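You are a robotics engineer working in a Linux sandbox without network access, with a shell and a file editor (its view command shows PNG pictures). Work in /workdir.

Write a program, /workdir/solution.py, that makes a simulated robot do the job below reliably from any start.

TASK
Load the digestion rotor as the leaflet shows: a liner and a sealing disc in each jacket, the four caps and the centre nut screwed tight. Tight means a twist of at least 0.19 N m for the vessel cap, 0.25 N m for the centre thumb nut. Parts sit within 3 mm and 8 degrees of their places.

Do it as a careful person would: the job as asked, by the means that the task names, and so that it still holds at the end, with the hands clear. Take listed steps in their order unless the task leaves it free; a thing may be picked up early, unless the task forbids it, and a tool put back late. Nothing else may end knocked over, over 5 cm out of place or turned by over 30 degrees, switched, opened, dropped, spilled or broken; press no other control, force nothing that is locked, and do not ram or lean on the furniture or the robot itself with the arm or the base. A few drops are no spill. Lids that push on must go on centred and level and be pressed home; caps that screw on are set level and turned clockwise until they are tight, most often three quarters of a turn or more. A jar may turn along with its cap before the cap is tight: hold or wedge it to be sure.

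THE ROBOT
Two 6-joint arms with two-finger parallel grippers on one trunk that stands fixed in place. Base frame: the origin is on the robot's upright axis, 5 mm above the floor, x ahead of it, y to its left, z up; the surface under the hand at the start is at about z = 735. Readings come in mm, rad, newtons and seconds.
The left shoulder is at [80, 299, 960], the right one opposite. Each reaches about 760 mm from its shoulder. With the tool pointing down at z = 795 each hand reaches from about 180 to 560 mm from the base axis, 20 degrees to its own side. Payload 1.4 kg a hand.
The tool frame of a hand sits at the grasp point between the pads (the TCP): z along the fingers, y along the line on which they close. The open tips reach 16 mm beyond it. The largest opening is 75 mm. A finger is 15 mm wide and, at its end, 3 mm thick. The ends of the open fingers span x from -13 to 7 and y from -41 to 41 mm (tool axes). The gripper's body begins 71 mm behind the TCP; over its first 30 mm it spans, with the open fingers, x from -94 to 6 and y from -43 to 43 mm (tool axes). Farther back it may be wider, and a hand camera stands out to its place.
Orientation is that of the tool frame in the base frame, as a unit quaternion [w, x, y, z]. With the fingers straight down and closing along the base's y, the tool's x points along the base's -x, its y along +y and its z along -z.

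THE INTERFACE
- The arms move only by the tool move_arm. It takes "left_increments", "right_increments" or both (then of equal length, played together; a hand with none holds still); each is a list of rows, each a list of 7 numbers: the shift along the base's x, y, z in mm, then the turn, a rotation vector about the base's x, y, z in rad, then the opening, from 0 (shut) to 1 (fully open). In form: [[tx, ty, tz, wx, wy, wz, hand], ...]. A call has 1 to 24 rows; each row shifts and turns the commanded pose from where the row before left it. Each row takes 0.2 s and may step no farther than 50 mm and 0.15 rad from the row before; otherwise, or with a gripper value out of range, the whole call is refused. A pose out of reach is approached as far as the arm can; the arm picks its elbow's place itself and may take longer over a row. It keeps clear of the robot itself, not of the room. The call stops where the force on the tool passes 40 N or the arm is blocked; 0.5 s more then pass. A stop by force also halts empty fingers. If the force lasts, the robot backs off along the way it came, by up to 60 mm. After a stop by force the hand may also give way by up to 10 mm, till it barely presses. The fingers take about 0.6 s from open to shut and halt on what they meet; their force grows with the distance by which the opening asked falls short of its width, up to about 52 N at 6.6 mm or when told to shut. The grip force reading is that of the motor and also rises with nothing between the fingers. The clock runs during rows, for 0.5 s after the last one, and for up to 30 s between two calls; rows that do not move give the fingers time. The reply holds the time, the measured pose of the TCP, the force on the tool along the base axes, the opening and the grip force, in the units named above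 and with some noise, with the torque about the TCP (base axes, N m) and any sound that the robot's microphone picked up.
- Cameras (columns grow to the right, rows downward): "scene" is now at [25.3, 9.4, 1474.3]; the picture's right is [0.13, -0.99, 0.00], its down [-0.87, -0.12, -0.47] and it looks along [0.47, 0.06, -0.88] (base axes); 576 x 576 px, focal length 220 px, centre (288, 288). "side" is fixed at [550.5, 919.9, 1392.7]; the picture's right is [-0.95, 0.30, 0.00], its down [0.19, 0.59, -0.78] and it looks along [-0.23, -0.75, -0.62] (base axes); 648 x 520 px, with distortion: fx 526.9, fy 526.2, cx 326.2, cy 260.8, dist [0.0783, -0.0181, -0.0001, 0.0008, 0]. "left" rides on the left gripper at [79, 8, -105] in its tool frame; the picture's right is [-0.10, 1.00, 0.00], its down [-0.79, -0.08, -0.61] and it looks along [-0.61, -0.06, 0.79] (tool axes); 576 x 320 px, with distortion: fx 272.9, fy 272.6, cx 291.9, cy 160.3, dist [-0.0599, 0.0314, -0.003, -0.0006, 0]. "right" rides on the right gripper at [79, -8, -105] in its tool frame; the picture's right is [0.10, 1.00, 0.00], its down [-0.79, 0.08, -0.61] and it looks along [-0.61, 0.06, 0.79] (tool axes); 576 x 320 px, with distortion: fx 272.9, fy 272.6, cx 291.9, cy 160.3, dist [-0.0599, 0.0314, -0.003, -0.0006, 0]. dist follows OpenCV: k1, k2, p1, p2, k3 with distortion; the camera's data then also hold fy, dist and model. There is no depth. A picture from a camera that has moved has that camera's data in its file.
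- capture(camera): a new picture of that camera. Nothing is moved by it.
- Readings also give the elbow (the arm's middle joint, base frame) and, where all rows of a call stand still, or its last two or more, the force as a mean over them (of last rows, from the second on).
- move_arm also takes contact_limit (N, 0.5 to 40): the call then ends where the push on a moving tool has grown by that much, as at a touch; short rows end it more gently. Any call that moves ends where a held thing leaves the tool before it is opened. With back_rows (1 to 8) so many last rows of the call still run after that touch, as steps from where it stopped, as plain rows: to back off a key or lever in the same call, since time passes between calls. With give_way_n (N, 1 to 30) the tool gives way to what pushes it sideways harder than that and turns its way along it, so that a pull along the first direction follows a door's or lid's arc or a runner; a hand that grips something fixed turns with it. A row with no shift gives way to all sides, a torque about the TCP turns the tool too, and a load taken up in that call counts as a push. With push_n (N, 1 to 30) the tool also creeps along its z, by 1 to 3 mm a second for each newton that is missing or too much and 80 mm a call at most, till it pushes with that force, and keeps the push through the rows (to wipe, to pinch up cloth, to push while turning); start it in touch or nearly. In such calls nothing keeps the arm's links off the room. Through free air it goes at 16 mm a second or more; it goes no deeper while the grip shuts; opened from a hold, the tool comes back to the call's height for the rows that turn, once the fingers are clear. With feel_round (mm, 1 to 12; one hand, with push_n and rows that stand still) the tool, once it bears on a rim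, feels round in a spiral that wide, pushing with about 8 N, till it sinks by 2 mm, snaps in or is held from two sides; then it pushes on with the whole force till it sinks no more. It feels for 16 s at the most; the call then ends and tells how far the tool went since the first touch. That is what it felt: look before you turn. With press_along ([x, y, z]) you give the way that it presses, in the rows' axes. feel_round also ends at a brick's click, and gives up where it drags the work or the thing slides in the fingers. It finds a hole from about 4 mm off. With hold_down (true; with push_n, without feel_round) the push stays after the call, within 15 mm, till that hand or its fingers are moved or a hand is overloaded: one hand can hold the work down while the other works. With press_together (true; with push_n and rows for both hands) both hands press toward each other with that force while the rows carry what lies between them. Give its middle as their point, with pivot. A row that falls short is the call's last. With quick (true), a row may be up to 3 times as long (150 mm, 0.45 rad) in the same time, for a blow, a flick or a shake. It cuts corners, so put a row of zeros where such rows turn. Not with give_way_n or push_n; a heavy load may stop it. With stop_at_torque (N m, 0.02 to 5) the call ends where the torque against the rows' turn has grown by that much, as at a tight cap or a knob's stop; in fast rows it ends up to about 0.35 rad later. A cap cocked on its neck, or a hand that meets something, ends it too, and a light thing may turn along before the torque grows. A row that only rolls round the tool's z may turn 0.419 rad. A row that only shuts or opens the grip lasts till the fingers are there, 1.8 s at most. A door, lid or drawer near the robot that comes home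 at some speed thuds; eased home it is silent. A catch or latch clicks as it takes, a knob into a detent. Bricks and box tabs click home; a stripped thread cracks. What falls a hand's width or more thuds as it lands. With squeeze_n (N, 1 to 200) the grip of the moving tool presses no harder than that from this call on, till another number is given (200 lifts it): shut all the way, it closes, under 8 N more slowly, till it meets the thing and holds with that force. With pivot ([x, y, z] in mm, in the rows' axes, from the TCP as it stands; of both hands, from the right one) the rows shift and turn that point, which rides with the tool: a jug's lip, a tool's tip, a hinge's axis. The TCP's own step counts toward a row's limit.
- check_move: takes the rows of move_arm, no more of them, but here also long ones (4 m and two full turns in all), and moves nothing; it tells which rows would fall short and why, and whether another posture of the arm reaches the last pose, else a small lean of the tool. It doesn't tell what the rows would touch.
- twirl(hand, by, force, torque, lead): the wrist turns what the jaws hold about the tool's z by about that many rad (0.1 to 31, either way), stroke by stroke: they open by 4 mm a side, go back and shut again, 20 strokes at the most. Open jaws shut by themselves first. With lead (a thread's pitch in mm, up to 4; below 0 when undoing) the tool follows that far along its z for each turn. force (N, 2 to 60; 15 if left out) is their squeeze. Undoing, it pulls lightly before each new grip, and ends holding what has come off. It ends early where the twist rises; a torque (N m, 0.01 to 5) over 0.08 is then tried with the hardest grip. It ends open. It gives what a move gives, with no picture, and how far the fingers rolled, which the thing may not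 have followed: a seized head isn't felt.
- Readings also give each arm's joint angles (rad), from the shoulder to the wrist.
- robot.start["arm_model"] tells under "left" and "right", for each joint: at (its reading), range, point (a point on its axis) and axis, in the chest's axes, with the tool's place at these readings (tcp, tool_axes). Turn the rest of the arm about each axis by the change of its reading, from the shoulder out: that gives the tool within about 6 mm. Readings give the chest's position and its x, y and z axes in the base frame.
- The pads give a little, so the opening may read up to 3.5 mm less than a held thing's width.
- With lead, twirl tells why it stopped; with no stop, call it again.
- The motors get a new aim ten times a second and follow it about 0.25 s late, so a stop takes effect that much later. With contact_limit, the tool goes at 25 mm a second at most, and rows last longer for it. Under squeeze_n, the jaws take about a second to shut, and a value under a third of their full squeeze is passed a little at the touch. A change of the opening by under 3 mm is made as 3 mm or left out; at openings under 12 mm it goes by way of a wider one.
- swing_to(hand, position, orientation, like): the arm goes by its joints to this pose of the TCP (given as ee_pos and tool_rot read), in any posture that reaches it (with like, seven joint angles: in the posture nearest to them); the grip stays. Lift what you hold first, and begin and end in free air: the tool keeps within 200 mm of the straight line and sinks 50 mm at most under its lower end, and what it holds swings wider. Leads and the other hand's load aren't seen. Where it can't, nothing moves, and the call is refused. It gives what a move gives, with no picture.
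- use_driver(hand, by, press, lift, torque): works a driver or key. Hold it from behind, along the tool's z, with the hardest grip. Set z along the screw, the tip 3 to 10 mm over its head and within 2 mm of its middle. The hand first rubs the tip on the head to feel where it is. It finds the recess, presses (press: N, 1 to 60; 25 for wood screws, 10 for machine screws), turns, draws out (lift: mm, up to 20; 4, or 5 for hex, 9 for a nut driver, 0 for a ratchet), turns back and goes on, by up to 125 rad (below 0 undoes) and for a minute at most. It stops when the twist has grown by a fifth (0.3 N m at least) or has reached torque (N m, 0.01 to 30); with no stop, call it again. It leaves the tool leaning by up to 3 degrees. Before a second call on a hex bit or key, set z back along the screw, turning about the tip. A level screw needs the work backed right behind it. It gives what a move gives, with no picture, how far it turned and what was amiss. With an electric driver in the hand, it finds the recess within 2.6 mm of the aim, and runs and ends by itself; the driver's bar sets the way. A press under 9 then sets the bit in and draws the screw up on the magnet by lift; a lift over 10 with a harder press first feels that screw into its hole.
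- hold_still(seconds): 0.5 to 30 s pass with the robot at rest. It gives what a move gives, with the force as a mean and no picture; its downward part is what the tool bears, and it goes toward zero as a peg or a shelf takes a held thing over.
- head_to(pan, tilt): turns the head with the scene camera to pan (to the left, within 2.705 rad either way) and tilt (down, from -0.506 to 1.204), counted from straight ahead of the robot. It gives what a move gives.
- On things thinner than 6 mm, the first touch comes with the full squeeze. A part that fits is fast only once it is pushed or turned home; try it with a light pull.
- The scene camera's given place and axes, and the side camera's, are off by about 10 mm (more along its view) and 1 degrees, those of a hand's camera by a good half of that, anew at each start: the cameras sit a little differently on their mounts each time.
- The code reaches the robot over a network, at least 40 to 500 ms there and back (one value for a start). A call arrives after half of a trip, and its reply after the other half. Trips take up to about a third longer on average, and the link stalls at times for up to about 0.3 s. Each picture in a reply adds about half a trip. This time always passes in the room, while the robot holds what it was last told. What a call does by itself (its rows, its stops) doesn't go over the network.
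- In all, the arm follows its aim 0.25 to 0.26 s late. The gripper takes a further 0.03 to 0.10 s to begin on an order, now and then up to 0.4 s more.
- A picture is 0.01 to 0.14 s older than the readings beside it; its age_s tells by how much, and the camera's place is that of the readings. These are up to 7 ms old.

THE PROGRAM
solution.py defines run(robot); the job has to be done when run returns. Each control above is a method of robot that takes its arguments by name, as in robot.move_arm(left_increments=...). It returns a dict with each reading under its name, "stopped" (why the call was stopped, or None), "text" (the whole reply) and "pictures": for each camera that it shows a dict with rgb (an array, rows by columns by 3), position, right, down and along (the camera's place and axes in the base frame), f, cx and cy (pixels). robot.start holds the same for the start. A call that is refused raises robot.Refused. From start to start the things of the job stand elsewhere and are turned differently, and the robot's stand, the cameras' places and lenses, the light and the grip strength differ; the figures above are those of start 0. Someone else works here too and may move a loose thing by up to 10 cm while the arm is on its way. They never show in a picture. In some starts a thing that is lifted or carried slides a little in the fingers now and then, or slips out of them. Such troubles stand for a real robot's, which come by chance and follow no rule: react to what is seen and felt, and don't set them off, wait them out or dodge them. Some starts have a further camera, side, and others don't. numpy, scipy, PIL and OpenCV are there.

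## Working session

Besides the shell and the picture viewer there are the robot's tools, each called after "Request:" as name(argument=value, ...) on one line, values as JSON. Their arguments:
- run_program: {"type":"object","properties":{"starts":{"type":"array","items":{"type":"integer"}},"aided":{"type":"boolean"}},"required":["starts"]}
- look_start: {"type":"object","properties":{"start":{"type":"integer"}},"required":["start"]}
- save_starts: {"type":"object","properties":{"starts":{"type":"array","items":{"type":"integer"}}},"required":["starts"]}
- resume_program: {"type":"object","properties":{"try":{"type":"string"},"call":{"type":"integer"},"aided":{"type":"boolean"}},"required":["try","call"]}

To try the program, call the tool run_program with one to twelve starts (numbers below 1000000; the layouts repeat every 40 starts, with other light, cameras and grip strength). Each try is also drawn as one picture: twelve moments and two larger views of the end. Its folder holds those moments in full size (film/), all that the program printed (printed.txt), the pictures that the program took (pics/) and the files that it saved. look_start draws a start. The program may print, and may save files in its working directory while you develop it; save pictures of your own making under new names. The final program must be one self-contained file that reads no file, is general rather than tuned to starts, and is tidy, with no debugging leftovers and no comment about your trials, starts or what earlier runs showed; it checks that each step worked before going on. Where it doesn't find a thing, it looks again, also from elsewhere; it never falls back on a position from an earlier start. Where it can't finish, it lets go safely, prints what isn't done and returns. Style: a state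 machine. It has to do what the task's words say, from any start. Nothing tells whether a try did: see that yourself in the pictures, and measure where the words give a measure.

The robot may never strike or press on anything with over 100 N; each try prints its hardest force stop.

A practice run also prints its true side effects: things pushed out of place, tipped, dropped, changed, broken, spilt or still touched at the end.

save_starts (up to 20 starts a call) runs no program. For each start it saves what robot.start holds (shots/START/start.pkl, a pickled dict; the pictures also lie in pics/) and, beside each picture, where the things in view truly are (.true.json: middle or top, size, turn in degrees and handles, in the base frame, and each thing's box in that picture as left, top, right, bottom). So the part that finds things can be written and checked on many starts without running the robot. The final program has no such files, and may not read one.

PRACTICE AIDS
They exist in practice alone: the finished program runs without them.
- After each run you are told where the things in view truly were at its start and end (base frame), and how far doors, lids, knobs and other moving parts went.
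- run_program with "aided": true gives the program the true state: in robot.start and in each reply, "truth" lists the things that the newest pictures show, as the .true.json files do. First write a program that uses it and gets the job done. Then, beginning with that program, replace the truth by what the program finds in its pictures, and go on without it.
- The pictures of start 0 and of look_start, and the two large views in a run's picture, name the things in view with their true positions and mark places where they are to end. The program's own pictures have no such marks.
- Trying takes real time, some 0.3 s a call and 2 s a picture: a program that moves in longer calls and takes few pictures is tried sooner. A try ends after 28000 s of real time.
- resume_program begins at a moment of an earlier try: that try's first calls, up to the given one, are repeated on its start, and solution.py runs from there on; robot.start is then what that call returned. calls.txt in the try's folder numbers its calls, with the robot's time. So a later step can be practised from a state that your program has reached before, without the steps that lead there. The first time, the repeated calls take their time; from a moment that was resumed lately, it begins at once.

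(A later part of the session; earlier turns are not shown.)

```bash
cd /workdir && cat src/10_geometry.py src/20_belief.py
```

```text
"""Load a digestion rotor: jackets, liners, sealing discs, caps, shield and centre nut.

Lengths are in mm and angles in rad. One Kalman filter holds the places of all things together
with the errors of both arms and all cameras; it is fed with the outlines seen in each picture.
A state machine (class Job) surveys the bench, then fetches, seats and checks one part at a time.
"""
import itertools
import math
from collections import Counter, namedtuple

import cv2
import numpy as np
from scipy import ndimage
from scipy.spatial.distance import cdist
from scipy.spatial.transform import Rotation

PI = math.pi
EYE = np.eye(3)
SIDES = ('left', 'right')


# ---------------------------------------------------------------- geometry

def rotm(vector):
    return cv2.Rodrigues(np.asarray(vector, float))[0]


def rotv(matrix):
    return Rotation.from_matrix(matrix).as_rotvec()


def rx(angle):
    c, s = math.cos(angle), math.sin(angle)
    return np.array([[1, 0, 0], [0, c, -s], [0, s, c]])


def ry(angle):
    c, s = math.cos(angle), math.sin(angle)
    return np.array([[c, 0, s], [0, 1, 0], [-s, 0, c]])


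def rz(angle):
    c, s = math.cos(angle), math.sin(angle)
    return np.array([[c, -s, 0], [s, c, 0], [0, 0, 1]])


def up(height):
    return np.array([0.0, 0.0, height])


def norm(vector):
    return np.sqrt(np.sum(np.square(vector), axis=-1))


def unit(vector):
    return vector / (norm(vector)[..., None] + 1e-12)


def apart(a, b):
    """Level distance between two points."""
    return math.hypot(a[0] - b[0], a[1] - b[1])


def bearing(vector):
    return math.atan2(vector[1], vector[0])


def wrap(angle, period=2 * PI):
    return (angle + period / 2) % period - period / 2


def lean(R):
    """Angle between a frame's z axis and the vertical."""
    return math.acos(max(-1.0, min(1.0, R[2, 2])))


def swing(a, b):
    """The least rotation that turns one direction into another."""
    axis = np.cross(a, b)
    return rotm(unit(axis) * math.atan2(norm(axis), a @ b))


def circle(radius, z, count):
    angles = np.arange(count) * 2 * PI / count
    return np.c_[radius * np.cos(angles), radius * np.sin(angles), np.full(count, float(z))]


def grid(*axes):
    return np.stack(np.meshgrid(*axes, indexing='ij'), -1).reshape(-1, len(axes)).astype(float)


def box_points(low, high, step):
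    points = grid(*[np.linspace(a, b, math.ceil((b - a) / step) + 1) for a, b in zip(low, high)])
    return points[((points == low) | (points == high)).any(1)]


# ---------------------------------------------------------------- the robot's build

DOWN = np.diag([-1.0, 1.0, -1.0])
ARM_BASE = {'left': np.array([60.0, 300.0, 960.0]), 'right': np.array([60.0, -300.0, 960.0])}
UPPER_ARM, FOREARM, FOREARM_BEND, WRIST_LINK = 264.0, math.hypot(245, 60), math.atan2(60, 245), 74.0
WRIST_TO_TCP = np.array([44.0, 0.0, 166.3])
JOINT_LOW = np.array([-2.58, -1.535, 0.40, -1.535, -1.535, -2.059])
JOINT_HIGH = np.array([2.58, 2.059, 3.054, 1.535, 1.535, 2.059])
FULL_GAP = 75.0
GRIP_POINT = np.array([1.5, 0.0, 10.5])
BODY_COLUMNS = ((0, 0, 60, 1500), (65, 300, 66, 1010), (65, -300, 66, 1010))     # x, y, radius and top
CHEST_PLATE = (np.array([-150.0, -445.0, 795.0]), np.array([163.0, 445.0, 860.0]))
SLANT = 0.6     # of the way out from under the chest plate


def above(point, height):
    """The point so far over another; near the chest plate, the way up slants away from it."""
    x, y, _ = CHEST_PLATE[1] + 45 - abs(point)
    return point + [max(0.0, min(x, y, SLANT * height)), 0, height]


def from_plate(points):
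    """By how much the nearest of these points clears the chest plate on its way up."""
    points = points + np.maximum(0, CHEST_PLATE[0][2] - points[:, 2:]) * [SLANT, 0, 0]
    return (abs(points) - CHEST_PLATE[1]).max(1).min()


def tool_axes(yaw, tilt, bank=0.0):
    """Fingers down and closing across the yaw, pointing forward by the tilt and to the left by the bank."""
    return rz(yaw) @ rx(bank) @ ry(-tilt) @ DOWN


def tool_yaw(R):
    return math.atan2(-R[0, 1], R[1, 1])


def link_ends(q):
    """Shoulder, elbow and the two wrist joints, from the arm's base."""
    swing, shoulder, elbow, wrist = q[:4]
    c, s, r, h = math.cos(swing), math.sin(swing), 20.0, 0.0
    points = [(r * c, r * s, h)]
    for length, angle in ((UPPER_ARM, shoulder), (FOREARM, shoulder + elbow - FOREARM_BEND),
                          (WRIST_LINK, shoulder + elbow + wrist)):
        r, h = r + length * math.sin(angle), h + length * math.cos(angle)
        points.append((r * c, r * s, h))
    return np.array(points)


def forward(q):
    """Pose of the TCP from the arm's base."""
    R = rz(q[0]) @ ry(q[1] + q[2] + q[3] - PI) @ rx(q[4]) @ rz(q[5]) @ DOWN
    return link_ends(q)[3] + R @ WRIST_TO_TCP, R


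def inverse(p, R):
    """Joint angles for a pose of the TCP from the arm's base, or None beyond the reach."""
    wrist = p - R @ WRIST_TO_TCP
    swing = bearing(wrist)
    M = rz(-swing) @ R @ DOWN
    pitch = math.atan2(M[0, 2], M[2, 2])
    r = math.hypot(wrist[0], wrist[1]) - 20 + WRIST_LINK * math.sin(pitch)
    h = wrist[2] + WRIST_LINK * math.cos(pitch)
    cosine = (r * r + h * h - UPPER_ARM ** 2 - FOREARM ** 2) / (2 * UPPER_ARM * FOREARM)
    if abs(cosine) > 1:
        return None
    bend = math.acos(cosine)
    shoulder = math.atan2(r, h) - math.atan2(FOREARM * math.sin(bend), UPPER_ARM + FOREARM * cosine)
    elbow = bend + FOREARM_BEND
    return np.array([swing, shoulder, elbow, pitch + PI - shoulder - elbow,
                     -math.asin(max(-1.0, min(1.0, M[1, 2]))), math.atan2(M[1, 0], M[1, 1])])


def jacobian(q):
    """Shift and turn of the TCP for a turn of each joint."""
    p, R = forward(q)
    columns = []
    for step in 1e-5 * np.eye(6):
        p1, R1 = forward(q + step)
        turn = R1 @ R.T
        columns.append(np.r_[p1 - p, turn[2, 1], turn[0, 2], turn[1, 0]] / 1e-5)
    return np.array(columns).T


def joint_margin(q):
    return -1.0 if q is None else float(min((q - JOINT_LOW).min(), (JOINT_HIGH - q).min()))


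def gravity_load(q):
    """Each joint's load from the arm's weight, scaled by how far that joint gives."""
    pitch = q[1] + q[2] + q[3] - PI
    wrist = -(99 + 60 * math.cos(q[4])) * math.sin(pitch)
    elbow = wrist + 2.4 * FOREARM * math.sin(q[1] + q[2] - FOREARM_BEND)
    shoulder = elbow + 3.6 * UPPER_ARM * math.sin(q[1])
    return np.array([0, shoulder, elbow, 4 * wrist, -240 * math.sin(q[4]) * math.cos(pitch), 0]) * 9.81e-3


def finger_points():
    points = []
    for z in np.r_[np.linspace(16, -55, 14), -62, -70]:
        rise = min(1.0, (16 - z) / 71)
        front, thick = -4 - 90 * rise, 3 + 22 * rise
        for x in np.linspace(front, 7, int((7 - front) / 6) + 2):
            points += [(x, 2 * rise, z), (x, thick, z)]
        for y in np.arange(2 * rise + 5, thick - 1, 5):
            points += [(front, y, z), (7, y, z)]
    return np.array(points)


FINGER = finger_points()
GRIPPER_BODY = np.vstack([box_points((-94, -43, -85), (6, 43, -66), 9),
                          box_points((-88, -30, -200), (-14, 30, -85), 15),
                          box_points((-14, -12, -116), (75, 12, -107), 12),
                          box_points((72, -22, -132), (103, 22, -100), 12),
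                          box_points((-80, -95, -200), (-8, 95, -136), 24)])
OPEN_TIPS = grid((-13, 7), (-41, 41), (16, -25))      # the robot keeps these clear of itself, whatever the opening
WRIST_MOTOR = box_points((35, -30, -30), (100, 30, 45), 16)
FINGER_BACK = np.array([(7, 0, 17), (7, 3, 17), (7, 7, -12), (7, 24, -52), (7, 24, -75), (7, 0, -75)], float)
FINGER_INSIDE = np.array([(7, 0, 17), (-6, 0, 17), (-19, 0, 0), (-45, 0, -36), (-90, 0, -60), (7, 0, -75)], float)
FINGER_OUTLINES = (((7, 2.3, 12), (7, 6.6, -12), 1), ((7, 7.4, -14), (7, 21.4, -48), 1),
                   ((-8.2, 0, 12), (-18, 0, 0), -1), ((-20.8, 0, -4), (-33.5, 0, -24), -1))


def hand_points(gap):
    """Points on the surface of the gripper, in the tool frame."""
    finger = FINGER + [0, gap / 2, 0]
    return np.vstack([finger, finger * [1, -1, 1], GRIPPER_BODY])


def with_wrist(shape, q):
    """Points in the tool frame, and those on the motor that stands out from the wrist."""
    return np.vstack([shape, WRIST_MOTOR @ (rx(q[4]) @ rz(q[5]) @ DOWN) - WRIST_TO_TCP])


# ---------------------------------------------------------------- what is believed

class Belief:
    """The joint covariance of all uncertain frames; each frame keeps its own mean."""

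    def __init__(self):
        self.cov = np.zeros((0, 0))
        self.members = []

    def enrol(self, member, sigma):
        first = len(self.cov)
        self.cov = np.pad(self.cov, (0, len(sigma)))
        self.cov[first:, first:] = np.diag(np.square(sigma))
        self.members.append(member)
        return slice(first, first + len(sigma))

    def means(self):
        return [member.mean() for member in self.members]

    def set_means(self, means, change):
        for member, mean in zip(self.members, means):
            member.set_mean(mean, change[member.slot])


class Frame:
    """An uncertain rigid pose within a parent frame."""

    def __init__(self, belief, parent, p, R, sigma):
        self.belief, self.parent, self.p, self.R = belief, parent, np.array(p, float), R
        self.slot = belief.enrol(self, sigma)

    def parent_pose(self):
        return self.parent.pose() if self.parent else (np.zeros(3), EYE)

    def pose(self):
        p, R = self.parent_pose()
        return p + R @ self.p, R @ self.R

    def mean(self):
        return self.p, self.R

    def set_mean(self, mean, change):
        self.p, self.R = mean[0] + change[:3], rotm(change[3:]) @ mean[1]

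    def own_motions(self):
        return np.eye(6)

    def motions(self):
        """How the frame shifts at the world's origin and turns with each number of the belief."""
        total = self.parent.motions() if self.parent else np.zeros((6, len(self.belief.cov)))
        axes, own = self.parent_pose()[1], self.own_motions()
        turn = axes @ own[3:]
        total[:, self.slot] = np.vstack([axes @ own[:3] + np.cross(self.pose()[0], turn.T).T, turn])
        return total

    def loosen(self, sigma, pivot=None):
        """Allow for a shift, and a turn about the pivot, both in the parent's axes."""
        spread = np.diag(np.array(sigma, float))
        if pivot is not None:
            spread[:3, 3:] = np.cross(spread[3:, 3:].T, self.p - pivot).T
        self.belief.cov[self.slot, self.slot] += spread @ spread.T

    def put(self, parent, p, R, sigma, pivot=None):
        """Start afresh from a pose within a parent."""
        self.parent, self.p, self.R = parent, np.array(p, float), R
        self.belief.cov[self.slot, :] = 0
        self.belief.cov[:, self.slot] = 0
        self.loosen(sigma, pivot)

    def pose_in(self, other):
        (p, R), (origin, axes) = self.pose(), other.pose()
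        return (p - origin) @ axes, axes.T @ R


class Tool(Frame):
    """The true TCP. Each joint is off its reading by an offset, sag, play and a local remainder."""
    SIGMA = np.array([[12, 12, 12, 50, 50, 50], [0, 1.2, 1.5, 2.5, 3, 0],
                      [1.5, .8, .8, 1, 1, 1], [1, 1, 1.2, 2.5, 2.5, 2.5]]) * 1e-3
    USUAL = np.array([[0, 0, 0, 0, 0, 0], [0, .6, .5, 2, 3.5, 0],
                      [-2.5, -1, -.5, -.5, -1, -.6], [0, 0, 0, 0, 0, 0]]) * 1e-3

    def __init__(self, belief, side, q):
        self.side, self.errors, self.q, self.play, self.gap = side, self.USUAL.copy(), q, np.zeros(6), FULL_GAP
        base = Frame(belief, None, ARM_BASE[side], EYE, [3, 3, 3, .006, .006, .003])
        super().__init__(belief, base, *forward(q), self.SIGMA.ravel())
        self.move(q, self.play)
        self.barred = []    # joint angles that the arm was stopped from reaching

    @staticmethod
    def causes(q, play):
        return np.array([np.ones(6), gravity_load(q), play, np.ones(6)])

    def true_angles(self, q, play):
        return q + (self.errors * self.causes(q, play)).sum(0)

    def move(self, q, play):
        """Take new readings; the local remainder fades as the arm goes elsewhere."""
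        kept = math.exp(-norm(q - self.q) / 1.5)
        rest = slice(self.slot.stop - 6, self.slot.stop)
        self.belief.cov[rest, :] *= kept
        self.belief.cov[:, rest] *= kept
        self.belief.cov[rest, rest] += np.diag((1 - kept ** 2) * self.SIGMA[3] ** 2)
        self.q, self.play = q, play
        self.set_mean(self.errors * [[1], [1], [1], [kept]], np.zeros(24))

    def mean(self):
        return self.errors

    def set_mean(self, mean, change):
        self.errors = mean + change.reshape(4, 6)
        self.p, self.R = forward(self.true_angles(self.q, self.play))

    def own_motions(self):
        joints = jacobian(self.true_angles(self.q, self.play))
        return np.hstack([joints * cause for cause in self.causes(self.q, self.play)])

    def trouble_at(self, q):
        """About how often the arm was stopped on its way to such joint angles."""
        return sum(math.exp(-(norm(q - barred) / 0.3) ** 2) for barred in self.barred)

    def pose_at(self, q):
        """Where the TCP would truly be at these readings."""
        (origin, axes), (p, R) = self.parent_pose(), forward(self.true_angles(q, np.zeros(6)))
        return origin + axes @ p, axes @ R

    def solve(self, p, R):
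        """The readings at which the TCP truly has this pose, or None."""
        origin, axes = self.parent_pose()
        angles = inverse((p - origin) @ axes, axes.T @ R)
        if angles is None:
            return None
        q = angles - self.errors[0]
        return q + angles - self.true_angles(q, np.zeros(6))
```

```bash
cd /workdir && cat src/60_plan.py
```

```text
# ---------------------------------------------------------------- keeping clear

class Clutter:
    """Whatever else stands about, as far as a view from the head shows it, and what it does not show beyond the bench."""
    STEP, CORNER, SHAPE = 8.0, np.array([60.0, -960.0, 0.0]), (120, 240, 44)

    def __init__(self, world, view):
        self.bench = world.bench
        smooth = cv2.GaussianBlur(view.rgb, (0, 0), 1.0) + 6
        light, warmth = smooth[..., 1], np.log(smooth[..., 0] / smooth[..., 2])
        known = view.mask_of(world.located(), 10)
        other = ((light < 78) | (light > 172) | (abs(warmth + 0.19) > 0.17)) & (known < 0.5)
        floor = (light > 150) & (warmth < 0.04)
        heights = np.arange(self.SHAPE[2]) * self.STEP
        cells = self.CORNER + self.bench.p + self.STEP * grid(*map(np.arange, self.SHAPE[:2]), [0])
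        unknown = (view.sample(0 * known, view.project(cells), 1.0) > 0.5) & (world.from_edge(cells) < -40)
        standing = np.flatnonzero(unknown | (view.sample(other.astype(np.float32), view.project(cells)) > 0.5))
        pixels = view.project(cells[standing, None] + heights[:, None] * up(1))
        filled = np.where(heights < 100, view.sample(other.astype(np.float32), pixels, 1.0),
                          view.sample((other & ~floor).astype(np.float32), pixels, 1.0)) > 0.5
        solid = np.zeros((len(cells), len(heights)), bool)
        solid[standing] = (np.cumsum(~filled, 1) <= heights / 60) & filled
        solid = ndimage.binary_opening(solid.reshape(self.SHAPE), np.ones((2, 2, 1)))
        self.field = self.STEP * (ndimage.distance_transform_edt(~solid) - ndimage.distance_transform_edt(solid))

    def distances(self, points):
        cells = np.clip(np.rint((points - self.bench.p - self.CORNER) / self.STEP), 0, np.array(self.SHAPE) - 1)
        return self.field[tuple(cells.astype(int).T)]


class Obstacles:
    """The things as upright columns, with the bench, the robot's chest plate and the clutter."""

    def __init__(self, world, without=(), more=()):
        self.bench_z, self.clutter = world.bench.p[2], world.clutter
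        columns = [*BODY_COLUMNS, *more]
        for thing in world.located():
            if thing in without or isinstance(thing.parent, Tool):
                continue
            (p, R), kind = thing.pose(), thing.kind
            if kind in (ROTOR, SHIELD):
                columns += [(*(p + R @ solid.at)[:2], solid.radius, p[2] + solid.top) for solid in kind.solids]
            else:
                shares = (0.5,) if abs(R[2, 2]) > 0.98 else (0.2, 0.5, 0.8)
                columns += [(*(p + R[:, 2] * kind.height * share)[:2], kind.radius, top_of(thing)[2]) for share in shares]
        self.columns = np.array(columns, float)

    def clearance(self, points):
        """Distance from the nearest of the points to the nearest thing, up to 60 mm."""
        low, high = points.min(0), points.max(0)
        x, y, radius, top = self.columns.T
        near = (np.hypot(x - np.clip(x, low[0], high[0]), y - np.clip(y, low[1], high[1])) < radius + 60) & (top + 60 > low[2])
        if not near.any():
            return 60.0
        points = points[points[:, 2] < top[near].max() + 60]
        beside = np.hypot(points[:, :1] - x[near], points[:, 1:2] - y[near]) - radius[near]
        above = points[:, 2:] - top[near]
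        return min(60.0, np.where((beside > 0) & (above > 0), np.hypot(beside, above), np.maximum(beside, above)).min())

    def room(self, points):
        """Distances to the things, the chest plate, the bench and the clutter."""
        return np.array([self.clearance(points), from_plate(points), points[:, 2].min() - self.bench_z,
                         self.clutter.distances(points).min() if self.clutter else 60.0])


def carried_points(part):
    """Points on a held part, in the tool frame."""
    rims = [circle(solid.radius, z, 24 if solid.radius > 40 else 10) for solid in part.kind.solids
            for z in np.linspace(solid.bottom, solid.top, 2 + int((solid.top - solid.bottom) / 15))]
    rims += [circle(radius, 0, 16) for radius in np.arange(12, part.kind.radius - 15, 16)]
    return np.vstack(rims) @ part.R.T + part.p


def between(a, b, shift, turn):
    """Joint angles from a to b, without a, in steps that move the TCP no more than this."""
    poses = [forward(q) for q in np.linspace(a, b, 7)]
    pace = max(max(norm(p1 - p0) / shift, norm(rotv(R1 @ R0.T)) / turn) for (p0, R0), (p1, R1) in zip(poses, poses[1:]))
    count = max(1, math.ceil(max(6 * pace, abs(b - a).max() / (2 * turn))))
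    return list(np.linspace(a, b, count + 1)[1:])


def route(tool, goal, shape, obstacles):
    """Corners, in joint angles, of a way to the goal that keeps the hand and its load clear."""
    start, margin = tool.q, np.array([30.0, 30.0, 30.0, 20.0])

    def place(q):
        p, R = tool.pose_at(q)
        return with_wrist(shape, q) @ R.T + p

    def raised(q, height):
        p, R = tool.pose_at(q)
        rise = max(0.0, obstacles.bench_z + height - p[2])
        straight = tool.solve(above(p, rise), R)
        if joint_margin(straight) > 0.05 and abs(straight - q).max() < 0.8:
            return straight
        return q - np.eye(6)[1] * rise / max(300.0, apart(p, ARM_BASE[tool.side]))

    ends = [(place(q), obstacles.room(place(q))) for q in (start, goal)]

    def shortfall(corners, enough):
        worst = 0.0
        for a, b in zip([start] + corners, corners):
            for q in between(a, b, 14, 0.12):
                points = place(q)
                needed = np.min([margin] + [room - 3 + 0.15 * norm(points[0] - end[0]) for end, room in ends], 0)
                worst = max(worst, ((needed - obstacles.room(points)) * [1, 1, 1, 0.4]).max())
                if worst >= enough:
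                    return worst
        return worst

    ways = [[goal]] + [[raised(start, height), raised(goal, height), goal] for height in range(110, 400, 35)]
    chance = np.random.default_rng(0)
    for height in np.tile([180, 240, 300], 8):
        a, b = raised(start, height), raised(goal, height)
        detour = (a + b) / 2 + [0, -0.2, 0.2, 0, 0, 0] + chance.normal(0, 0.2, 6)
        ways.append([a, np.clip(detour, JOINT_LOW + 0.1, JOINT_HIGH - 0.1), b, goal])
    best, least = None, math.inf
    for corners in ways:
        lacking = shortfall(corners, least)
        if lacking < least:
            best, least = corners, lacking
        if least < 3:
            break
    return best


# ---------------------------------------------------------------- choosing grasps

YAW_STEP = PI / 24
YAWS = np.arange(48) * YAW_STEP
TILTS = np.r_[-0.6, -0.4, -0.2, np.arange(12) * 0.1]
HOVER = 42.0
DRAG_GAP, DRAG_COST = 3.0, 25.0
SLACKS, SLACK_COST = (0, -0.1, 0.1, -0.2, 0.2), 25.0    # a part let go this far off its resting lean settles by itself
SIGHT_LINE = np.linspace([79, 0, -105], [12, 0, 5], 10)

# The hand, tilt and yaw to take a part by, and its seat or else a spot on the bench.
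# laying: the tool's yaw and tilt at that spot, if the part cannot be stood upright there.
# dragging: the tool's pose from the part's top, if the part is not lifted but drawn there.
# bank: how far the tool is turned about the axis of a lying part to take it.
Plan = namedtuple('Plan', 'cost part side tilt yaw seat spot laying dragging bank', defaults=(None,) * 8 + (0.0,))
NO_PLAN = Plan(math.inf)


def cheapest(plans):
    return min(plans, key=lambda plan: plan.cost, default=NO_PLAN)


def pick_gap(kind):
    return kind.width + 20


def release_gap(kind):
    return kind.width + 10


def poor_view(kind):
    """The cost of each tilt at which the hand's camera hardly sees the held part's foot and its seat."""
    return lack(0.5 if kind.height > 50 else 0.65, TILTS[:, None], 0.12) + lack(TILTS[:, None], -0.2, 0.12)


def grip_place(part):
    """The point of a part that is to come between the fingertips."""
    (p, R), kind = part.pose(), part.kind
    return p + R[:, 2] * (kind.grip if R[2, 2] > -0.7 else max(kind.body.bottom + 0.5, kind.height / 2))


def lack(value, wanted, scale):
    return (np.maximum(0, wanted - value) / scale) ** 2


def posture_cost(tool, p, R, shape, obstacles, rise):
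    """How awkward it is to come down by the rise to this pose; infinite if it cannot be done."""
    q = tool.solve(p, R)
    if joint_margin(q) < 0.03:
        return math.inf
    margin = min(joint_margin(q), joint_margin(tool.solve(above(p, rise), R)))
    if margin < 0.03:
        return math.inf
    shape = with_wrist(shape, q)
    points = shape @ R.T + p
    things, plate, bench, clutter = obstacles.room(points)
    least = min(things, points[shape[:, 2] < -30, 2].min() - obstacles.bench_z)
    plate = min(plate, from_plate(OPEN_TIPS @ R.T + p) + 4)
    if least < 2.5 or plate < -4 or bench < -1:
        return math.inf
    blind = (obstacles.room(SIGHT_LINE @ R.T + p)[:2] < 6) @ [2, 12]
    return lack(least, 16, 5) + lack(plate, 16, 5) + min(12, lack(clutter, 16, 8)) + blind + \
        lack(margin, 0.25, 0.12) + lack(q[2], 1.0, 0.35) + 0.5 * q[4] ** 4 + 0.15 * q[5] ** 2 + 10 * tool.trouble_at(q)


def posture_costs(world, place, gap, obstacles, rise, tilts=TILTS, yaws=YAWS, bank=0.0, ahead=0.0):
    """The cost of having a place, or a point so far ahead of it, between the fingertips, by hand, tilt and yaw."""
    costs, shape = np.full((2, len(tilts), len(yaws)), math.inf), hand_points(gap)
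    for s, t, y in np.ndindex(costs.shape):
        point = place + ahead * rz(yaws[y])[:, 0]
        offset = point - ARM_BASE[SIDES[s]]
        if norm(offset[:2]) < 560 + 290 * math.hypot(tilts[t], bank) and abs(wrap(yaws[y] - bearing(offset))) < 2.6:
            R = tool_axes(yaws[y], tilts[t], bank)
            costs[s, t, y] = posture_cost(world.tools[SIDES[s]], point - R @ GRIP_POINT, R, shape, obstacles, rise)
    return costs


def best_pair(taking, putting, turn=None):
    """Cheapest hand, tilt and yaw to take a part by; turn is what it must be turned by, up to sixths of a turn."""
    if turn is None:
        later = putting.min(2, keepdims=True)
    else:
        first, sixth = math.floor(turn / YAW_STEP), len(YAWS) // 6
        putting = np.maximum(putting, np.roll(putting, -1, 2))
        later = np.min([np.roll(putting, -first - sixth * k, 2) for k in range(6)], 0)
    total = taking + later + 4 * (TILTS[:, None] - 0.4) ** 2
    s, t, y = np.unravel_index(total.argmin(), total.shape)
    return total.min(), SIDES[s], TILTS[t], YAWS[y]


def free_spots(world, part, count):
    """A few places of the bench, well apart and best first, where the part may be set down."""
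    spots = grid(np.arange(250, 620, 15), np.arange(-480, 481, 15), [world.bench.p[2]])
    spots = spots[world.from_edge(spots) > 55 + part.kind.radius]
    x, y, radius, _ = Obstacles(world, [part]).columns.T
    space = np.minimum((np.hypot(spots[:, :1] - x, spots[:, 1:2] - y) - radius).min(1), world.clutter.distances(spots))
    space = space - part.kind.radius
    remote = np.hypot(spots[:, 0] - 350, spots[:, 1]) + 4 * np.maximum(0, 310 - spots[:, 0])
    merit = np.where(space > 25, np.minimum(space, 70) - 0.1 * remote, -math.inf)
    chosen = []
    while len(chosen) < count and merit.max() > -math.inf:
        chosen.append(spots[merit.argmax()])
        merit[norm(spots - chosen[-1]) < 90] = -math.inf
    return chosen


def bench_costs(world, part, point, *angles):
    return posture_costs(world, point, pick_gap(part.kind), Obstacles(world, [part]), HOVER, *angles)


def plan_relay(world, part, taking, putting):
    """How to set a part down where it can be taken again for one of its seats."""
    plans = []
    for spot in free_spots(world, part, 5):
        relay = bench_costs(world, part, spot + up(part.kind.grip))
        cost, side, tilt, yaw = best_pair(taking, relay)
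        onward = min(best_pair(relay, put)[0] for put in putting)
        plans.append(Plan(cost + onward + 4, part, side, tilt, yaw, spot=spot))
    return cheapest(plans)


def plan_righting(world, part, handicap, laid):
    """How to stand a fallen part up, or else how to lay it so that this can be done next; it has been laid so often."""
    kind, R, step = part.kind, part.pose()[1], PI / 32
    tilts, yaws, inverted = np.arange(-11, 14) * step, YAWS[::2], R[2, 2] < -0.7
    first_yaws = yaws if inverted else bearing(R[:, 2]) + np.array([0, PI])
    banks = np.zeros(1) if inverted else np.arange(-4, 5) * 0.12
    taking = np.array([bench_costs(world, part, grip_place(part), tilts, first_yaws, bank) + 25 * bank ** 2 for bank in banks])
    banks, taking, plans = banks[taking.argmin(0)], taking.min(0) + handicap, []
    lowering = lean(R) - (PI / 2 if inverted else kind.lying)

    def after(costs, turn):
        """The costs of letting go when the tool has been tilted on by about this much, by the tilt that it began with."""
        costs = np.pad(costs, ((0, 0), (1, 1), (0, 0)), constant_values=math.inf)
        return np.min([costs.take(np.arange(len(tilts)) + 1 + round((turn + slack) / step), 1, mode='clip') +
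                       SLACK_COST * abs(slack) for slack in SLACKS], 0)

    for spot in free_spots(world, part, 5):
        # The sense is 1 where the part's top points ahead of the hand, and -1 where it points back.
        standing = bench_costs(world, part, spot + up(kind.grip), tilts, yaws).min(2, keepdims=True)
        flat = {sense: bench_costs(world, part, spot + up(kind.radius), tilts, yaws, 0, sense * (kind.grip - kind.height / 2))
                for sense in (1, -1)}
        again = {sense: (flat[sense] + after(standing, sense * kind.lying)).min((0, 1)) for sense in flat}
        detour = 4 + laid * (3 + 2 * (apart(spot, part.centre()) < 60))
        for way, sense in enumerate(flat):
            raising = after(standing, sense * lean(R))
            laying = after(flat[sense], sense * lowering) + np.minimum(again[sense], np.roll(again[-sense], len(yaws) // 2))
            for s, t, y in np.argwhere(taking < math.inf):
                if inverted or y == way:
                    plan = Plan(taking[s, t, y], part, SIDES[s], tilts[t], first_yaws[y], None, spot, bank=banks[s, t, y])
                    plans += [plan._replace(cost=plan.cost + raising[s, t, 0]),
                              plan._replace(cost=plan.cost + laying[s, t].min() + detour,
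                                            laying=(yaws[laying[s, t].argmin()], tilts[t] + sense * lowering))]
    return cheapest(plans)


def top_of(part):
    return part.centre() + up(extent(part.kind, part.pose()[1][2, 2]))


def plan_dragging(world, part, handicap=0):
    """How to draw a part that the fingers cannot get round to a better spot, with the shut fingertips on its top."""
    obstacles, shape, top = Obstacles(world, [part]), hand_points(DRAG_GAP), top_of(part)
    fingers, best = shape[shape[:, 2] > -30], NO_PLAN

    def awkwardness(spot, side):
        track = np.linspace(top, spot, 4)[1:] * [1, 1, 0] + world.bench.p
        space = min(*obstacles.room(track)[[0, 1, 3]], world.from_edge(track)[-1]) - part.kind.radius
        return apart(spot, ARM_BASE[side] + [300, 0, 0]) + lack(space, 25, 3)

    for side, tool in world.tools.items():
        spots = sorted(((awkwardness(spot, side), spot) for spot in top + circle(60, 0, 16)), key=lambda pair: pair[0])[:3]
        for skew, tilt, roll in grid((-0.5, -0.2, 0, 0.2, 0.5), np.arange(-14, 28) * 0.05, np.arange(-12, 13) * 0.16):
            R = tool_axes(bearing(top - ARM_BASE[side]) + skew, tilt) @ rz(roll)
            heights = fingers @ R[2]
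            tip = fingers[heights < heights.min() + 2].mean(0)
            if tip[2] < 10 or posture_cost(tool, top - R @ tip, R, shape, obstacles, 25) >= best.cost:
                continue
            for effort, spot in spots:
                for share in (0.5, 0.25, 0):    # a part drawn by its far side does not tip over
                    offset = unit(top - spot) * share * part.kind.solids[-1].radius - R @ tip
                    first, last = (posture_cost(tool, point + offset, R, shape, obstacles, 25) for point in (top, spot))
                    cost = first + 0.3 * last + abs(tilt) + 30 * (0.5 - share) + 0.1 * (effort - spots[0][0])
                    if cost < best.cost:
                        best = Plan(cost, part, side, tilt, tool_yaw(R), spot=spot, dragging=(offset, R))
    return best._replace(cost=best.cost + DRAG_COST + handicap)


def longest_run(flags):
    """First index and length of the longest run of true flags round a circle."""
    best, length = (0, 0), 0
    for index, flag in enumerate(np.tile(flags, 2)):
        length = length + 1 if flag else 0
        if length > best[1]:
            best = (index - length + 1, length)
    return best


def best_stroke(costs, side):
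    """The hand, the tilt and the range of yaws with which to turn something about the vertical."""
    choices = []
    for limit in (7, 15, 40):
        for s, t in np.ndindex(costs.shape[:2]):
            first, count = longest_run(costs[s, t] < limit)
            if count > 2:
                cost = 60 / (count - 1) + 0.4 * np.roll(costs[s, t], -first)[:count].mean() + 0.5 * (SIDES[s] != side) + limit
                choices.append((cost, SIDES[s], TILTS[t], first * YAW_STEP, (first + count - 1) * YAW_STEP))
    if not choices:
        raise Stopped('there is no room to turn the hand')
    return min(choices)[1:]


def viewing_angles(world, sides, target, skew, axis):
    """A hand and its joint angles to look at a point from a safe distance, askew to an axis or else to the arm's line."""
    obstacles, sight, shape = Obstacles(world), np.array([-0.36, 0.0, 0.93]), hand_points(FULL_GAP)
    choices = grid(range(len(sides)), np.arange(-4, 5) * 0.4, np.arange(-5, 4) * 0.2 + 0.1, (270, 320, 380))
    lines = np.array([bearing(target - ARM_BASE[side]) for side in sides])[choices[:, 0].astype(int)]
    errors = choices - [0, 0, 0.3, 270]
    errors[:, 1] -= skew if axis is None else wrap(bearing(axis) + skew - lines, PI)
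    choices[:, 1] += lines
    for index, yaw, tilt, distance in choices[np.argsort(abs(errors) @ [0.7, 1, 1.5, 0.006])]:
        side, R = sides[int(index)], tool_axes(yaw, tilt)
        p = target - R @ (distance * sight + world.cameras[side].p)
        q, line = world.tools[side].solve(p, R), target - np.linspace(110, distance, 8)[:, None] * (R @ sight)
        if joint_margin(q) > 0.08 and world.tools[side].trouble_at(q) < 0.2 and (obstacles.room(line)[:2] > [0, 35]).all() and \
                (obstacles.room(with_wrist(shape, q) @ R.T + p) > [45, 45, 120, 30]).all():
            return side, q
    return None, None
```

```bash
cd /workdir && cat src/70_arm.py && sed -n 1,300p src/80_job.py
```

```text
# ---------------------------------------------------------------- moving

class Stopped(Exception):
    """A move ended early."""


def friction(q):
    """How far each joint comes to rest behind its aim."""
    return ([3.5, 5.5, 4.7, 5.8, 4.6, 3.3] + abs(gravity_load(q)) * [0, .85, .6, .3, .5, 0]) * 1e-3


class Arm:
    """Moves one arm along joint angles, aiming ahead of each joint by what its friction holds back."""
    BIAS_DOUBT = np.diag(np.square([2, 2, 2, .012, .012, .012]))

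    def __init__(self, robot, world, side, arms):
        self.robot, self.world, self.side, self.arms, self.tool = robot, world, side, arms, world.tools[side]
        self.given_mount = world.cameras[side].mean()
        self.rest = np.array([0.9 if side == 'left' else -0.9, -0.1, 1.6, 1.3, 0.0, 0.0])
        self.gap = FULL_GAP
        self.restart(robot.start)

    def restart(self, reply):
        """At the start and after any stop, the robot aims both arms at about where they are."""
        self.aim = self.command = read_angles(self.side, reply)
        self.sent = forward(self.command)
        self.bias, self.bias_doubt = np.r_[up(2), 0, 0, 0], self.BIAS_DOUBT    # a shift and turn added to each pose sent

    def held(self):
        return next((part for part in self.world.parts if part.parent is self.tool), None)

    def empty(self):
        return self.tool.gap < 15

    def read(self, q):
        self.tool.move(q, np.tanh((self.command - q) / 0.002))

    def send(self, commands, gap=None, **options):
        """Aim the motors at joint angles, a row each or more where a step is long; then move the fingers."""
        pace, commands = 3 if options.get('quick') else 1, list(np.clip(commands, JOINT_LOW, JOINT_HIGH))
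        steps = [(q, self.gap) for a, b in zip([self.command] + commands, commands)
                 for q in between(a, b, 40 * pace, 0.125 * pace)]
        steps += [] if gap is None else [(commands[-1], gap)]
        for first in range(0, len(steps), 24):
            rows = []
            for self.command, self.gap in steps[first:first + 24]:
                (p0, R0), (p, R) = self.sent, forward(self.command)
                self.sent = p, R = p + self.bias[:3], R @ rotm(self.bias[3:])
                rows.append([round(float(value), 6) for value in (*(p - p0), *rotv(R @ R0.T), self.gap / FULL_GAP)])
            reply = self.robot.move_arm(**{self.side + '_increments': rows}, **options)
            stopped = reply['stopped'] or 'out of reach' in reply['text'] and 'a row fell short'
            for arm in self.arms.values() if stopped else []:
                arm.restart(reply)
            self.tool.gap = reply[self.side + '_finger_gap']
            self.read(read_angles(self.side, reply))
            twisted = reply[self.side + '_wrist_torque'][2] > options.get('stop_at_torque', math.inf) + 0.08
            slipped = self.gap == 0 and self.empty()
            if stopped or twisted or slipped:
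                self.aim = self.tool.q
                self.tool.barred += [] if options or slipped else [commands[-1]]
                raise Stopped(stopped or ('the twist is high' if twisted else 'there is nothing between the fingers'))

    def follow(self, path, free=True, **options):
        """Go through the joint angles. In free air, learn from where the tool comes to rest."""
        path = np.array(path)
        self.aim = path[-1]
        path = np.where(abs(path - self.tool.q).max(0) < 0.002, self.tool.q, path)
        commands, heading, last = [], np.zeros(6), self.tool.q
        for q in path:
            moved = abs(q - last) > 0.0015
            heading, last = np.where(moved, np.sign(q - last), heading), np.where(moved, q, last)
            commands.append(q + friction(q) * heading)
        speed = abs(np.diff([self.tool.q, *path], axis=0)[-2:]).max()
        self.send(commands, **options)
        if free:
            self.learn_bias(math.hypot(0.0025, 0.06 * speed))

    def learn_bias(self, scatter):
        """Each joint comes to rest within about the scatter; what is left over is the bias."""
        (p, R), (at, axes), joints = forward(self.aim), forward(self.tool.q), jacobian(self.tool.q)
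        if norm(p - at) > 25:
            raise Stopped('the arm is held back')
        joints[3:] = axes.T @ joints[3:]
        gain = self.bias_doubt @ np.linalg.inv(self.bias_doubt + scatter ** 2 * joints @ joints.T + 0.1 * self.BIAS_DOUBT)
        limit = np.array([4, 4, 4, .012, .012, .012])
        self.bias = np.clip(self.bias + np.clip(gain @ np.r_[p - at, rotv(axes.T @ R)], -limit, limit), -3 * limit, 3 * limit)
        self.bias_doubt = self.bias_doubt - gain @ self.bias_doubt + 0.02 * self.BIAS_DOUBT

    def travel(self, goal):
        """Go to joint angles through free air."""
        held = self.held()
        shape = hand_points(max(self.gap, self.tool.gap))[::2]
        shape = np.vstack([shape, carried_points(held)]) if held else shape
        path = [self.tool.q]
        for corner in route(self.tool, goal, shape, Obstacles(self.world)):
            path += between(path[-1], corner, 34, 0.11)
        self.follow(path[1:-1] + [(path[-2] + 3 * goal) / 4, goal])

    def reach(self, p, R):
        goal = self.tool.solve(p, R)
        if joint_margin(goal) <= 0:
            raise Stopped('the pose is out of reach')
        self.travel(goal)

    def glide(self, *legs, free=True):
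        """Go along straight lines; each leg is a place, its axes and the length of a row."""
        path, (p0, R0) = [], self.tool.pose_at(self.aim)
        for p, R, step in legs:
            turn = rotv(R @ R0.T)
            count = max(1, math.ceil(max(norm(p - p0), 150 * norm(turn)) / step))
            path += [self.tool.solve(p0 + (p - p0) * k / count, rotm(turn * k / count) @ R0) for k in range(1, count + 1)]
            p0, R0 = p, R
        path = [q for q in path if joint_margin(q) > 0]
        if path:
            self.follow(self.allow_for_play(path), free)

    def allow_for_play(self, path):
        """The readings at which the joints, coming from where they are, are truly on the path."""
        slack = self.tool.errors[2]
        ahead = np.array(path) - self.tool.q - slack * self.tool.play
        return path - slack * np.where(abs(ahead) > 0.002, np.sign(ahead), self.tool.play)

    def rise(self, height, step=12.0):
        p, R = self.tool.pose()
        self.aim = self.tool.q + self.tool.errors[2] * self.tool.play
        self.glide((above(p, min(height, 10)), R, 5), (above(p, height), R, step))

    def off_by(self, p, R, point):
        """How far a point of the tool frame is from where this pose would put it; height counts for less."""
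        at, axes = self.tool.pose()
        return norm((at + axes @ point - p - R @ point) * [1, 1, 0.7])

    def settle(self, p, R, point, tolerance):
        for allowed in tolerance * np.array([1, 1, 1.4, 1.8]):
            if self.off_by(p, R, point) > allowed:
                self.glide((p, R, 5))

    def grip(self, gap):
        """Move the fingers, with the motors aimed where the joints are."""
        self.send([self.tool.q], gap)

    def park(self):
        if abs(self.tool.q - self.rest).max() > 0.1:
            self.travel(self.rest)

    def look(self):
        picture = self.robot.capture(camera=self.side)['pictures'][self.side]
        eye, axes = picture_pose(picture)
        R = axes @ self.given_mount[1].T
        q = inverse(eye - R @ self.given_mount[0] - ARM_BASE[self.side], R)
        if q is not None and abs(q - self.tool.q).max() < 0.05:
            self.read(q)
        return self.world.observe(self.side, picture)


# ---------------------------------------------------------------- the job

# A place for one part: the thing that takes it, and the foot of the seated part in that thing's frame.
Seat = namedtuple('Seat', 'kind base foot')
Thread = namedtuple('Thread', 'angle length torque')
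SKEWS = (0.0, 0.8, -0.8)     # directions to look from, one after another
THREADS = {CAP.name: Thread(6 * PI, 7.5, 0.19), NUT.name: Thread(12.16 * PI, 7.6, 0.25)}


class Job:
    """The state machine: each state is a method that returns the next state."""

    def __init__(self, robot):
        self.robot, self.world = robot, World(robot.start)
        self.arms = {}
        self.arms.update({side: Arm(robot, self.world, side, self.arms) for side in SIDES})
        self.arm = self.arms['left']
        self.plan = None
        self.tight = set()
        self.turned = 0.0           # how far the cap or nut in work has been turned
        self.found = 0              # how many things the last search left located
        self.setbacks = Counter()   # by part and state
        self.failed = []            # plans that did not work, and where the part was then

    def run(self):
        state = self.survey
        while state:
            try:
                state = state()
            except (Stopped, self.robot.Refused) as trouble:
                print('A move did not go through:', trouble)
                state = self.recover if self.may_retry(None, 'move', 40) else \
                    self.finish if self.may_retry(None, 'finish', 3) else self.report

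    # ---- looking

    def use(self, side):
        if side != self.arm.side:
            self.arm.park()
        self.arm = self.arms[side]
        return self.arm

    def glance(self):
        return self.world.observe('scene', self.robot.capture(camera='scene')['pictures']['scene'])

    def overview(self):
        for arm in self.arms.values():
            arm.park()
        return self.glance()

    def look_at(self, target, skew=0.0, sides=None, axis=None):
        sides = sides or sorted(SIDES, key=lambda side: side != self.arm.side)
        side, q = viewing_angles(self.world, sides, target, skew, axis)
        if side is None:
            return None
        arm = self.use(side)
        arm.gap = FULL_GAP
        arm.travel(q)
        return arm.look()

    def look_past(self, p, R):
        """Look at the rotor from beside this pose, at which the held shield would hide it."""
        arm, obstacles = self.arm, Obstacles(self.world)
        places = p + 120 * R[:, 1], p - 120 * R[:, 1]
        shape = np.vstack([hand_points(arm.tool.gap), carried_points(arm.held())])
        costs = [posture_cost(arm.tool, place, R, shape, obstacles, 0) + 0.02 * apart(place, arm.tool.pose()[0])
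                 for place in places]
        if min(costs) < math.inf:
            arm.reach(places[np.argmin(costs)], R)
            arm.look()

    def dismiss(self, part):
        self.world.dismissed += [] if part.certain else [(part.kind, part.centre())]
        part.parent = None

    def lose(self, part):
        """Note that a part has fallen or toppled at about its place."""
        self.world.falls[part.kind.name] = part.centre()
        part.put(None, *part.pose(), np.zeros(6))

    def find_in(self, view):
        """Find missing parts in a view, and look more closely at those that may be something else."""
        world = self.world
        for _ in range(30):
            world.find_missing(view)
            part = next((part for part in world.parts if part.parent is world.bench and not part.certain), None)
            if part is None:
                break
            skew = SKEWS[world.dismissals(part.kind, part.centre()) % 3]
            view = self.look_at(part.centre(), skew, axis=part.R[:, 2] if part.lying() else None)
            if view and part.seen_in is view and part.lying():
                world.find_ends(view, part)
            if not part.certain:
                self.dismiss(part)

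    # ---- planning

    def may_retry(self, part, step, limit):
        self.setbacks[part, step] += 1
        return self.setbacks[part, step] <= limit

    def note_failure(self):
        self.failed.append((self.plan, self.plan.part.centre()))

    def failures(self, part, within=math.inf):
        return [plan for plan, place in self.failed if plan.part is part and apart(place, part.centre()) < within]

    def taking_costs(self, part):
        costs = bench_costs(self.world, part, grip_place(part)) + 3 * len(self.failures(part, 20))
        for plan in self.failures(part):
            likeness = np.exp(-(wrap(YAWS - plan.yaw) / 0.5) ** 2 - ((TILTS[:, None] - plan.tilt) / 0.3) ** 2)
            costs[SIDES.index(plan.side)] += 3 * likeness
        return costs

    def seated(self, kind, base=None):
        return [part for part in self.world.parts
                if part.kind is kind and isinstance(part.parent, Thing) and base in (None, part.parent)]

    def slack(self):
        return [part for part in self.seated(CAP) + self.seated(NUT) if part not in self.tight]

    def open_seats(self, kind):
        rotor = self.world.rotor
        if kind is JACKET:
            return [Seat(kind, rotor, socket + up(kind.seat)) for socket in SOCKETS
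                    if all(apart(socket, jacket.p) > 20 for jacket in self.seated(JACKET))]
        bases, floor = ([rotor], 0) if kind.count == 1 else (self.seated(JACKET), JACKET.seat)
        return [Seat(kind, base, up(kind.seat - floor)) for base in bases if not self.seated(kind, base)]

    def around(self, kind, base):
        """The obstacles for a hand that works on a part of this kind: all but the stack that the part is on."""
        stack = [part for part in self.world.loose(kind) if part.perched()]
        if base is not self.world.rotor:
            stack += [base] + [part for part in self.world.parts if part.parent is base]
        elif kind is not JACKET:
            stack += [base] + self.seated(kind)
        return Obstacles(self.world, stack)

    @staticmethod
    def place_of(seat):
        p, R = seat.base.pose()
        mouth = p + R @ (seat.foot + up(seat.kind.entry - seat.kind.seat))
        return mouth - up(seat.kind.entry - seat.kind.seat)

    def make_plan(self, parts, seats):
        """The cheapest way to bring one of the upright parts to one of the seats, if need be by way of the bench."""
        world, kind = self.world, parts[0].kind
        taking = [self.taking_costs(part) for part in parts]
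        putting = [posture_costs(world, self.place_of(seat) + up(kind.grip), release_gap(kind),
                                 self.around(kind, seat.base), kind.entry - kind.seat + 22) + poor_view(kind) for seat in seats]
        plans = []
        for part, take in zip(parts, taking):
            turn = bearing(world.rotor.R[:, 0]) - bearing(part.R[:, 0]) if part.flats_known else None
            for seat, put in zip(seats, putting):
                cost, side, tilt, yaw = best_pair(take, put, turn)
                plans.append(Plan(cost + (side != self.arm.side), part, side, tilt, yaw, seat))
        if min(plan.cost for plan in plans) > 6:
            part, take = min(zip(parts, taking), key=lambda pair: pair[1].min())
            plans.append(plan_relay(world, part, take, putting))
        return cheapest(plans)

    def plan_aside(self, part):
        return plan_relay(self.world, part, self.taking_costs(part), [poor_view(part.kind)[None]])

    def plan_ahead(self):
        """How to bring out, while there is still room, a part that the loaded rotor would shut in."""
        world, (middle, _) = self.world, self.world.rotor.pose()
        loaded = Obstacles(world, world.parts, [(*middle[:2], SHIELD.radius, middle[2] + SHIELD.seat)])
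        for part in world.parts:
            if part.parent is world.bench and part.upright() and apart(part.p, middle) < 300 and \
                    posture_costs(world, grip_place(part), pick_gap(part.kind), loaded, HOVER).min() > 15:
                plan = self.plan_aside(part)
                plan = plan if plan.cost < DRAG_COST else cheapest([plan, plan_dragging(world, part)])
                if plan.cost < 2 * DRAG_COST and self.may_retry(part, 'ahead', 14):
                    return plan
        return NO_PLAN

    def plan_taking(self, parts):
        """How to seat one of the parts, or else how to stand one up."""
        upright = [part for part in parts if part.upright()]
        plans = [self.make_plan(upright, self.open_seats(parts[0].kind))] if upright else []
        if cheapest(plans).cost > DRAG_COST:
            plans += [plan_righting(self.world, part, 7 * len(self.failures(part, 20)), self.setbacks[part, 'laid'])
                      for part in parts if part not in upright]
        return cheapest(plans)

    def plan_clearing(self, part):
        """How to set aside a neighbour that is in the way of taking a part."""
        bench = self.world.bench
        neighbours = [other for other in self.world.parts if other is not part and other.parent is bench and
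                      other.upright() and apart(other.p, part.centre()) < other.kind.radius + other.kind.height + 45]
        plans = [self.plan_aside(other) for other in neighbours if self.setbacks[other, 'set down'] < 3]
        plan = cheapest([plan._replace(cost=0.3 * plan.cost + 0.1 * apart(plan.part.p, part.centre()))
                         for plan in plans if plan.part])
        if plan.cost == math.inf:
            return NO_PLAN
        for other in neighbours:
            other.parent = None
        onward = self.plan_taking([part]).cost
        for other in neighbours:
            other.parent = bench
        return plan._replace(cost=plan.cost + onward)

    def plan_step(self, kind):
        """How to take the next part of a kind, or else how to make room for that."""
        parts = [part for part in self.world.loose(kind)
                 if len(self.failures(part)) < 10 and self.setbacks[part, 'set down'] < 25]
        parts = [part for part in parts if part.perched()] or parts
        plans = [self.plan_taking(parts)] if parts else []
        if cheapest(plans).cost > 20:
            plans += [self.plan_clearing(part) for part in parts]
        if cheapest(plans).cost > DRAG_COST:
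            plans += [plan_dragging(self.world, part, 4 * self.setbacks[part, 'drag'])
                      for part in parts if part.p[2] < 50 and self.setbacks[part, 'drag'] < 20]
        return cheapest(plans)

    def upright_tilt(self):
        """The tilt of the tool at which its part is upright."""
        axis = self.arm.held().R[:, 2]
        return math.atan2(-axis[0], -axis[2])

    def holding_pose(self, foot, yaw):
        """The pose of the tool, at this yaw, that holds its part upright with the foot there."""
        part, R = self.arm.held(), tool_axes(yaw, self.upright_tilt())
        R = swing(R @ part.R[:, 2], up(1)) @ R
        return foot - R @ part.p, R

    def leaving_pose(self, spot, R):
        """The pose of the tool, with these axes, at which its part touches the bench with its middle over a spot."""
        part = self.arm.held()
        axis = R @ part.R[:, 2]
        return spot + up(extent(part.kind, -axis[2])) - axis * part.kind.height / 2 - R @ part.p, R

    def plan_leaving(self):
        """A spot and the tool's axes to leave its part with: as planned, or else upright, or else as it was taken."""
        world, plan, part = self.world, self.plan, self.arm.held()
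        spots = ([] if plan.spot is None else [plan.spot]) + free_spots(world, part, 12)
        ways = ([plan.laying] if plan.laying else []) + [(None, self.upright_tilt()), (None, plan.tilt)]
        obstacles, shape = Obstacles(world), hand_points(pick_gap(part.kind))
        least, best = math.inf, (np.r_[part.centre()[:2], world.bench.p[2]], self.arm.tool.pose()[1])
        for rank, ((wanted, tilt), spot) in enumerate(itertools.product(ways, spots)):
            for slack, yaw in grid(SLACKS, YAWS) if least > 2 * rank + 10 else []:
                R = tool_axes(yaw, tilt + slack)
                cost = posture_cost(self.arm.tool, *self.leaving_pose(spot, R), shape, obstacles, HOVER)
                cost += 2 * rank + SLACK_COST * abs(slack) + (0 if wanted is None else 8 * abs(wrap(yaw - wanted)))
                if cost < least:
                    least, best = cost, (spot, R)
        return best

    def matching_yaw(self, yaw):
        """The nearest yaw of the tool at which a held jacket's flats match the sockets'."""
        part = self.arm.held()
        if part.kind is not JACKET or not self.plan.seat:
            return yaw
        flats = self.holding_pose(np.zeros(3), yaw)[1] @ part.R[:, 0]
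        return yaw + wrap(bearing(self.world.rotor.R[:, 0]) - bearing(flats), PI / 3)

    def best_holding_yaw(self, foot, obstacles, rise):
        shape = hand_points(release_gap(self.arm.held().kind))
        yaws = {round(wrap(self.matching_yaw(yaw)), 4) for yaw in YAWS}
        cost, yaw = min((posture_cost(self.arm.tool, *self.holding_pose(foot, yaw), shape, obstacles, rise), yaw)
                        for yaw in yaws)
        return yaw if cost < math.inf else None

    def over_seat(self, height):
        """The pose that holds the part over its seat; after two misses the aim is varied in a spiral."""
        misses = self.setbacks[self.plan.part, 'insert']
        shift = rz(2.4 * misses) @ [1.5 * math.sqrt(max(0, misses - 1)), 0, height]
        return self.holding_pose(self.place_of(self.plan.seat) + shift, self.matching_yaw(self.plan.yaw))

    def height_over_seat(self):
        return self.plan.part.pose()[0][2] - self.place_of(self.plan.seat)[2]

    def touched_rotor(self, hard=1.0):
        self.world.rotor.loosen(hard * np.array([.5, .5, 0, 0, 0, .01]))

    def misfit(self, foot, allowed):
        """Look at the part just let go: how far it is from sitting level with its foot there. None if no view shows it."""
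        world, part, base = self.world, self.plan.part, self.plan.seat.base
        R, middle = rz(bearing(part.pose_in(base)[1][:, 0])), part.centre()
        part.put(world.bench, *part.pose_in(world.bench), [3, 3, 4, .06, .06, .05])
        for skew in (None, *SKEWS[::-1]):
            view = self.arm.look() if skew is None else self.look_at(middle, skew)
            if view and (world.find_seated(view, part, base, foot, R) or part.seen_in is view):
                p, axes = part.pose_in(base)
                misfit = max(p[2] - foot[2], 22 * lean(axes), 0.4 * apart(p, foot))
                if misfit < allowed:
                    part.put(base, foot, R, [.3, .3, .1, 0, 0, .02] if base is world.rotor else np.zeros(6))
                return misfit
        return None

    def take_back(self, lost=False):
        """Count a part that does not sit in its seat as loose, or as lost."""
        part, bench = self.plan.part, self.world.bench
        part.put(bench, *part.pose_in(bench), [2, 2, 2, .05, .05, .05])
        if lost:
            self.lose(part)
        self.note_failure()
        return self.choose
```

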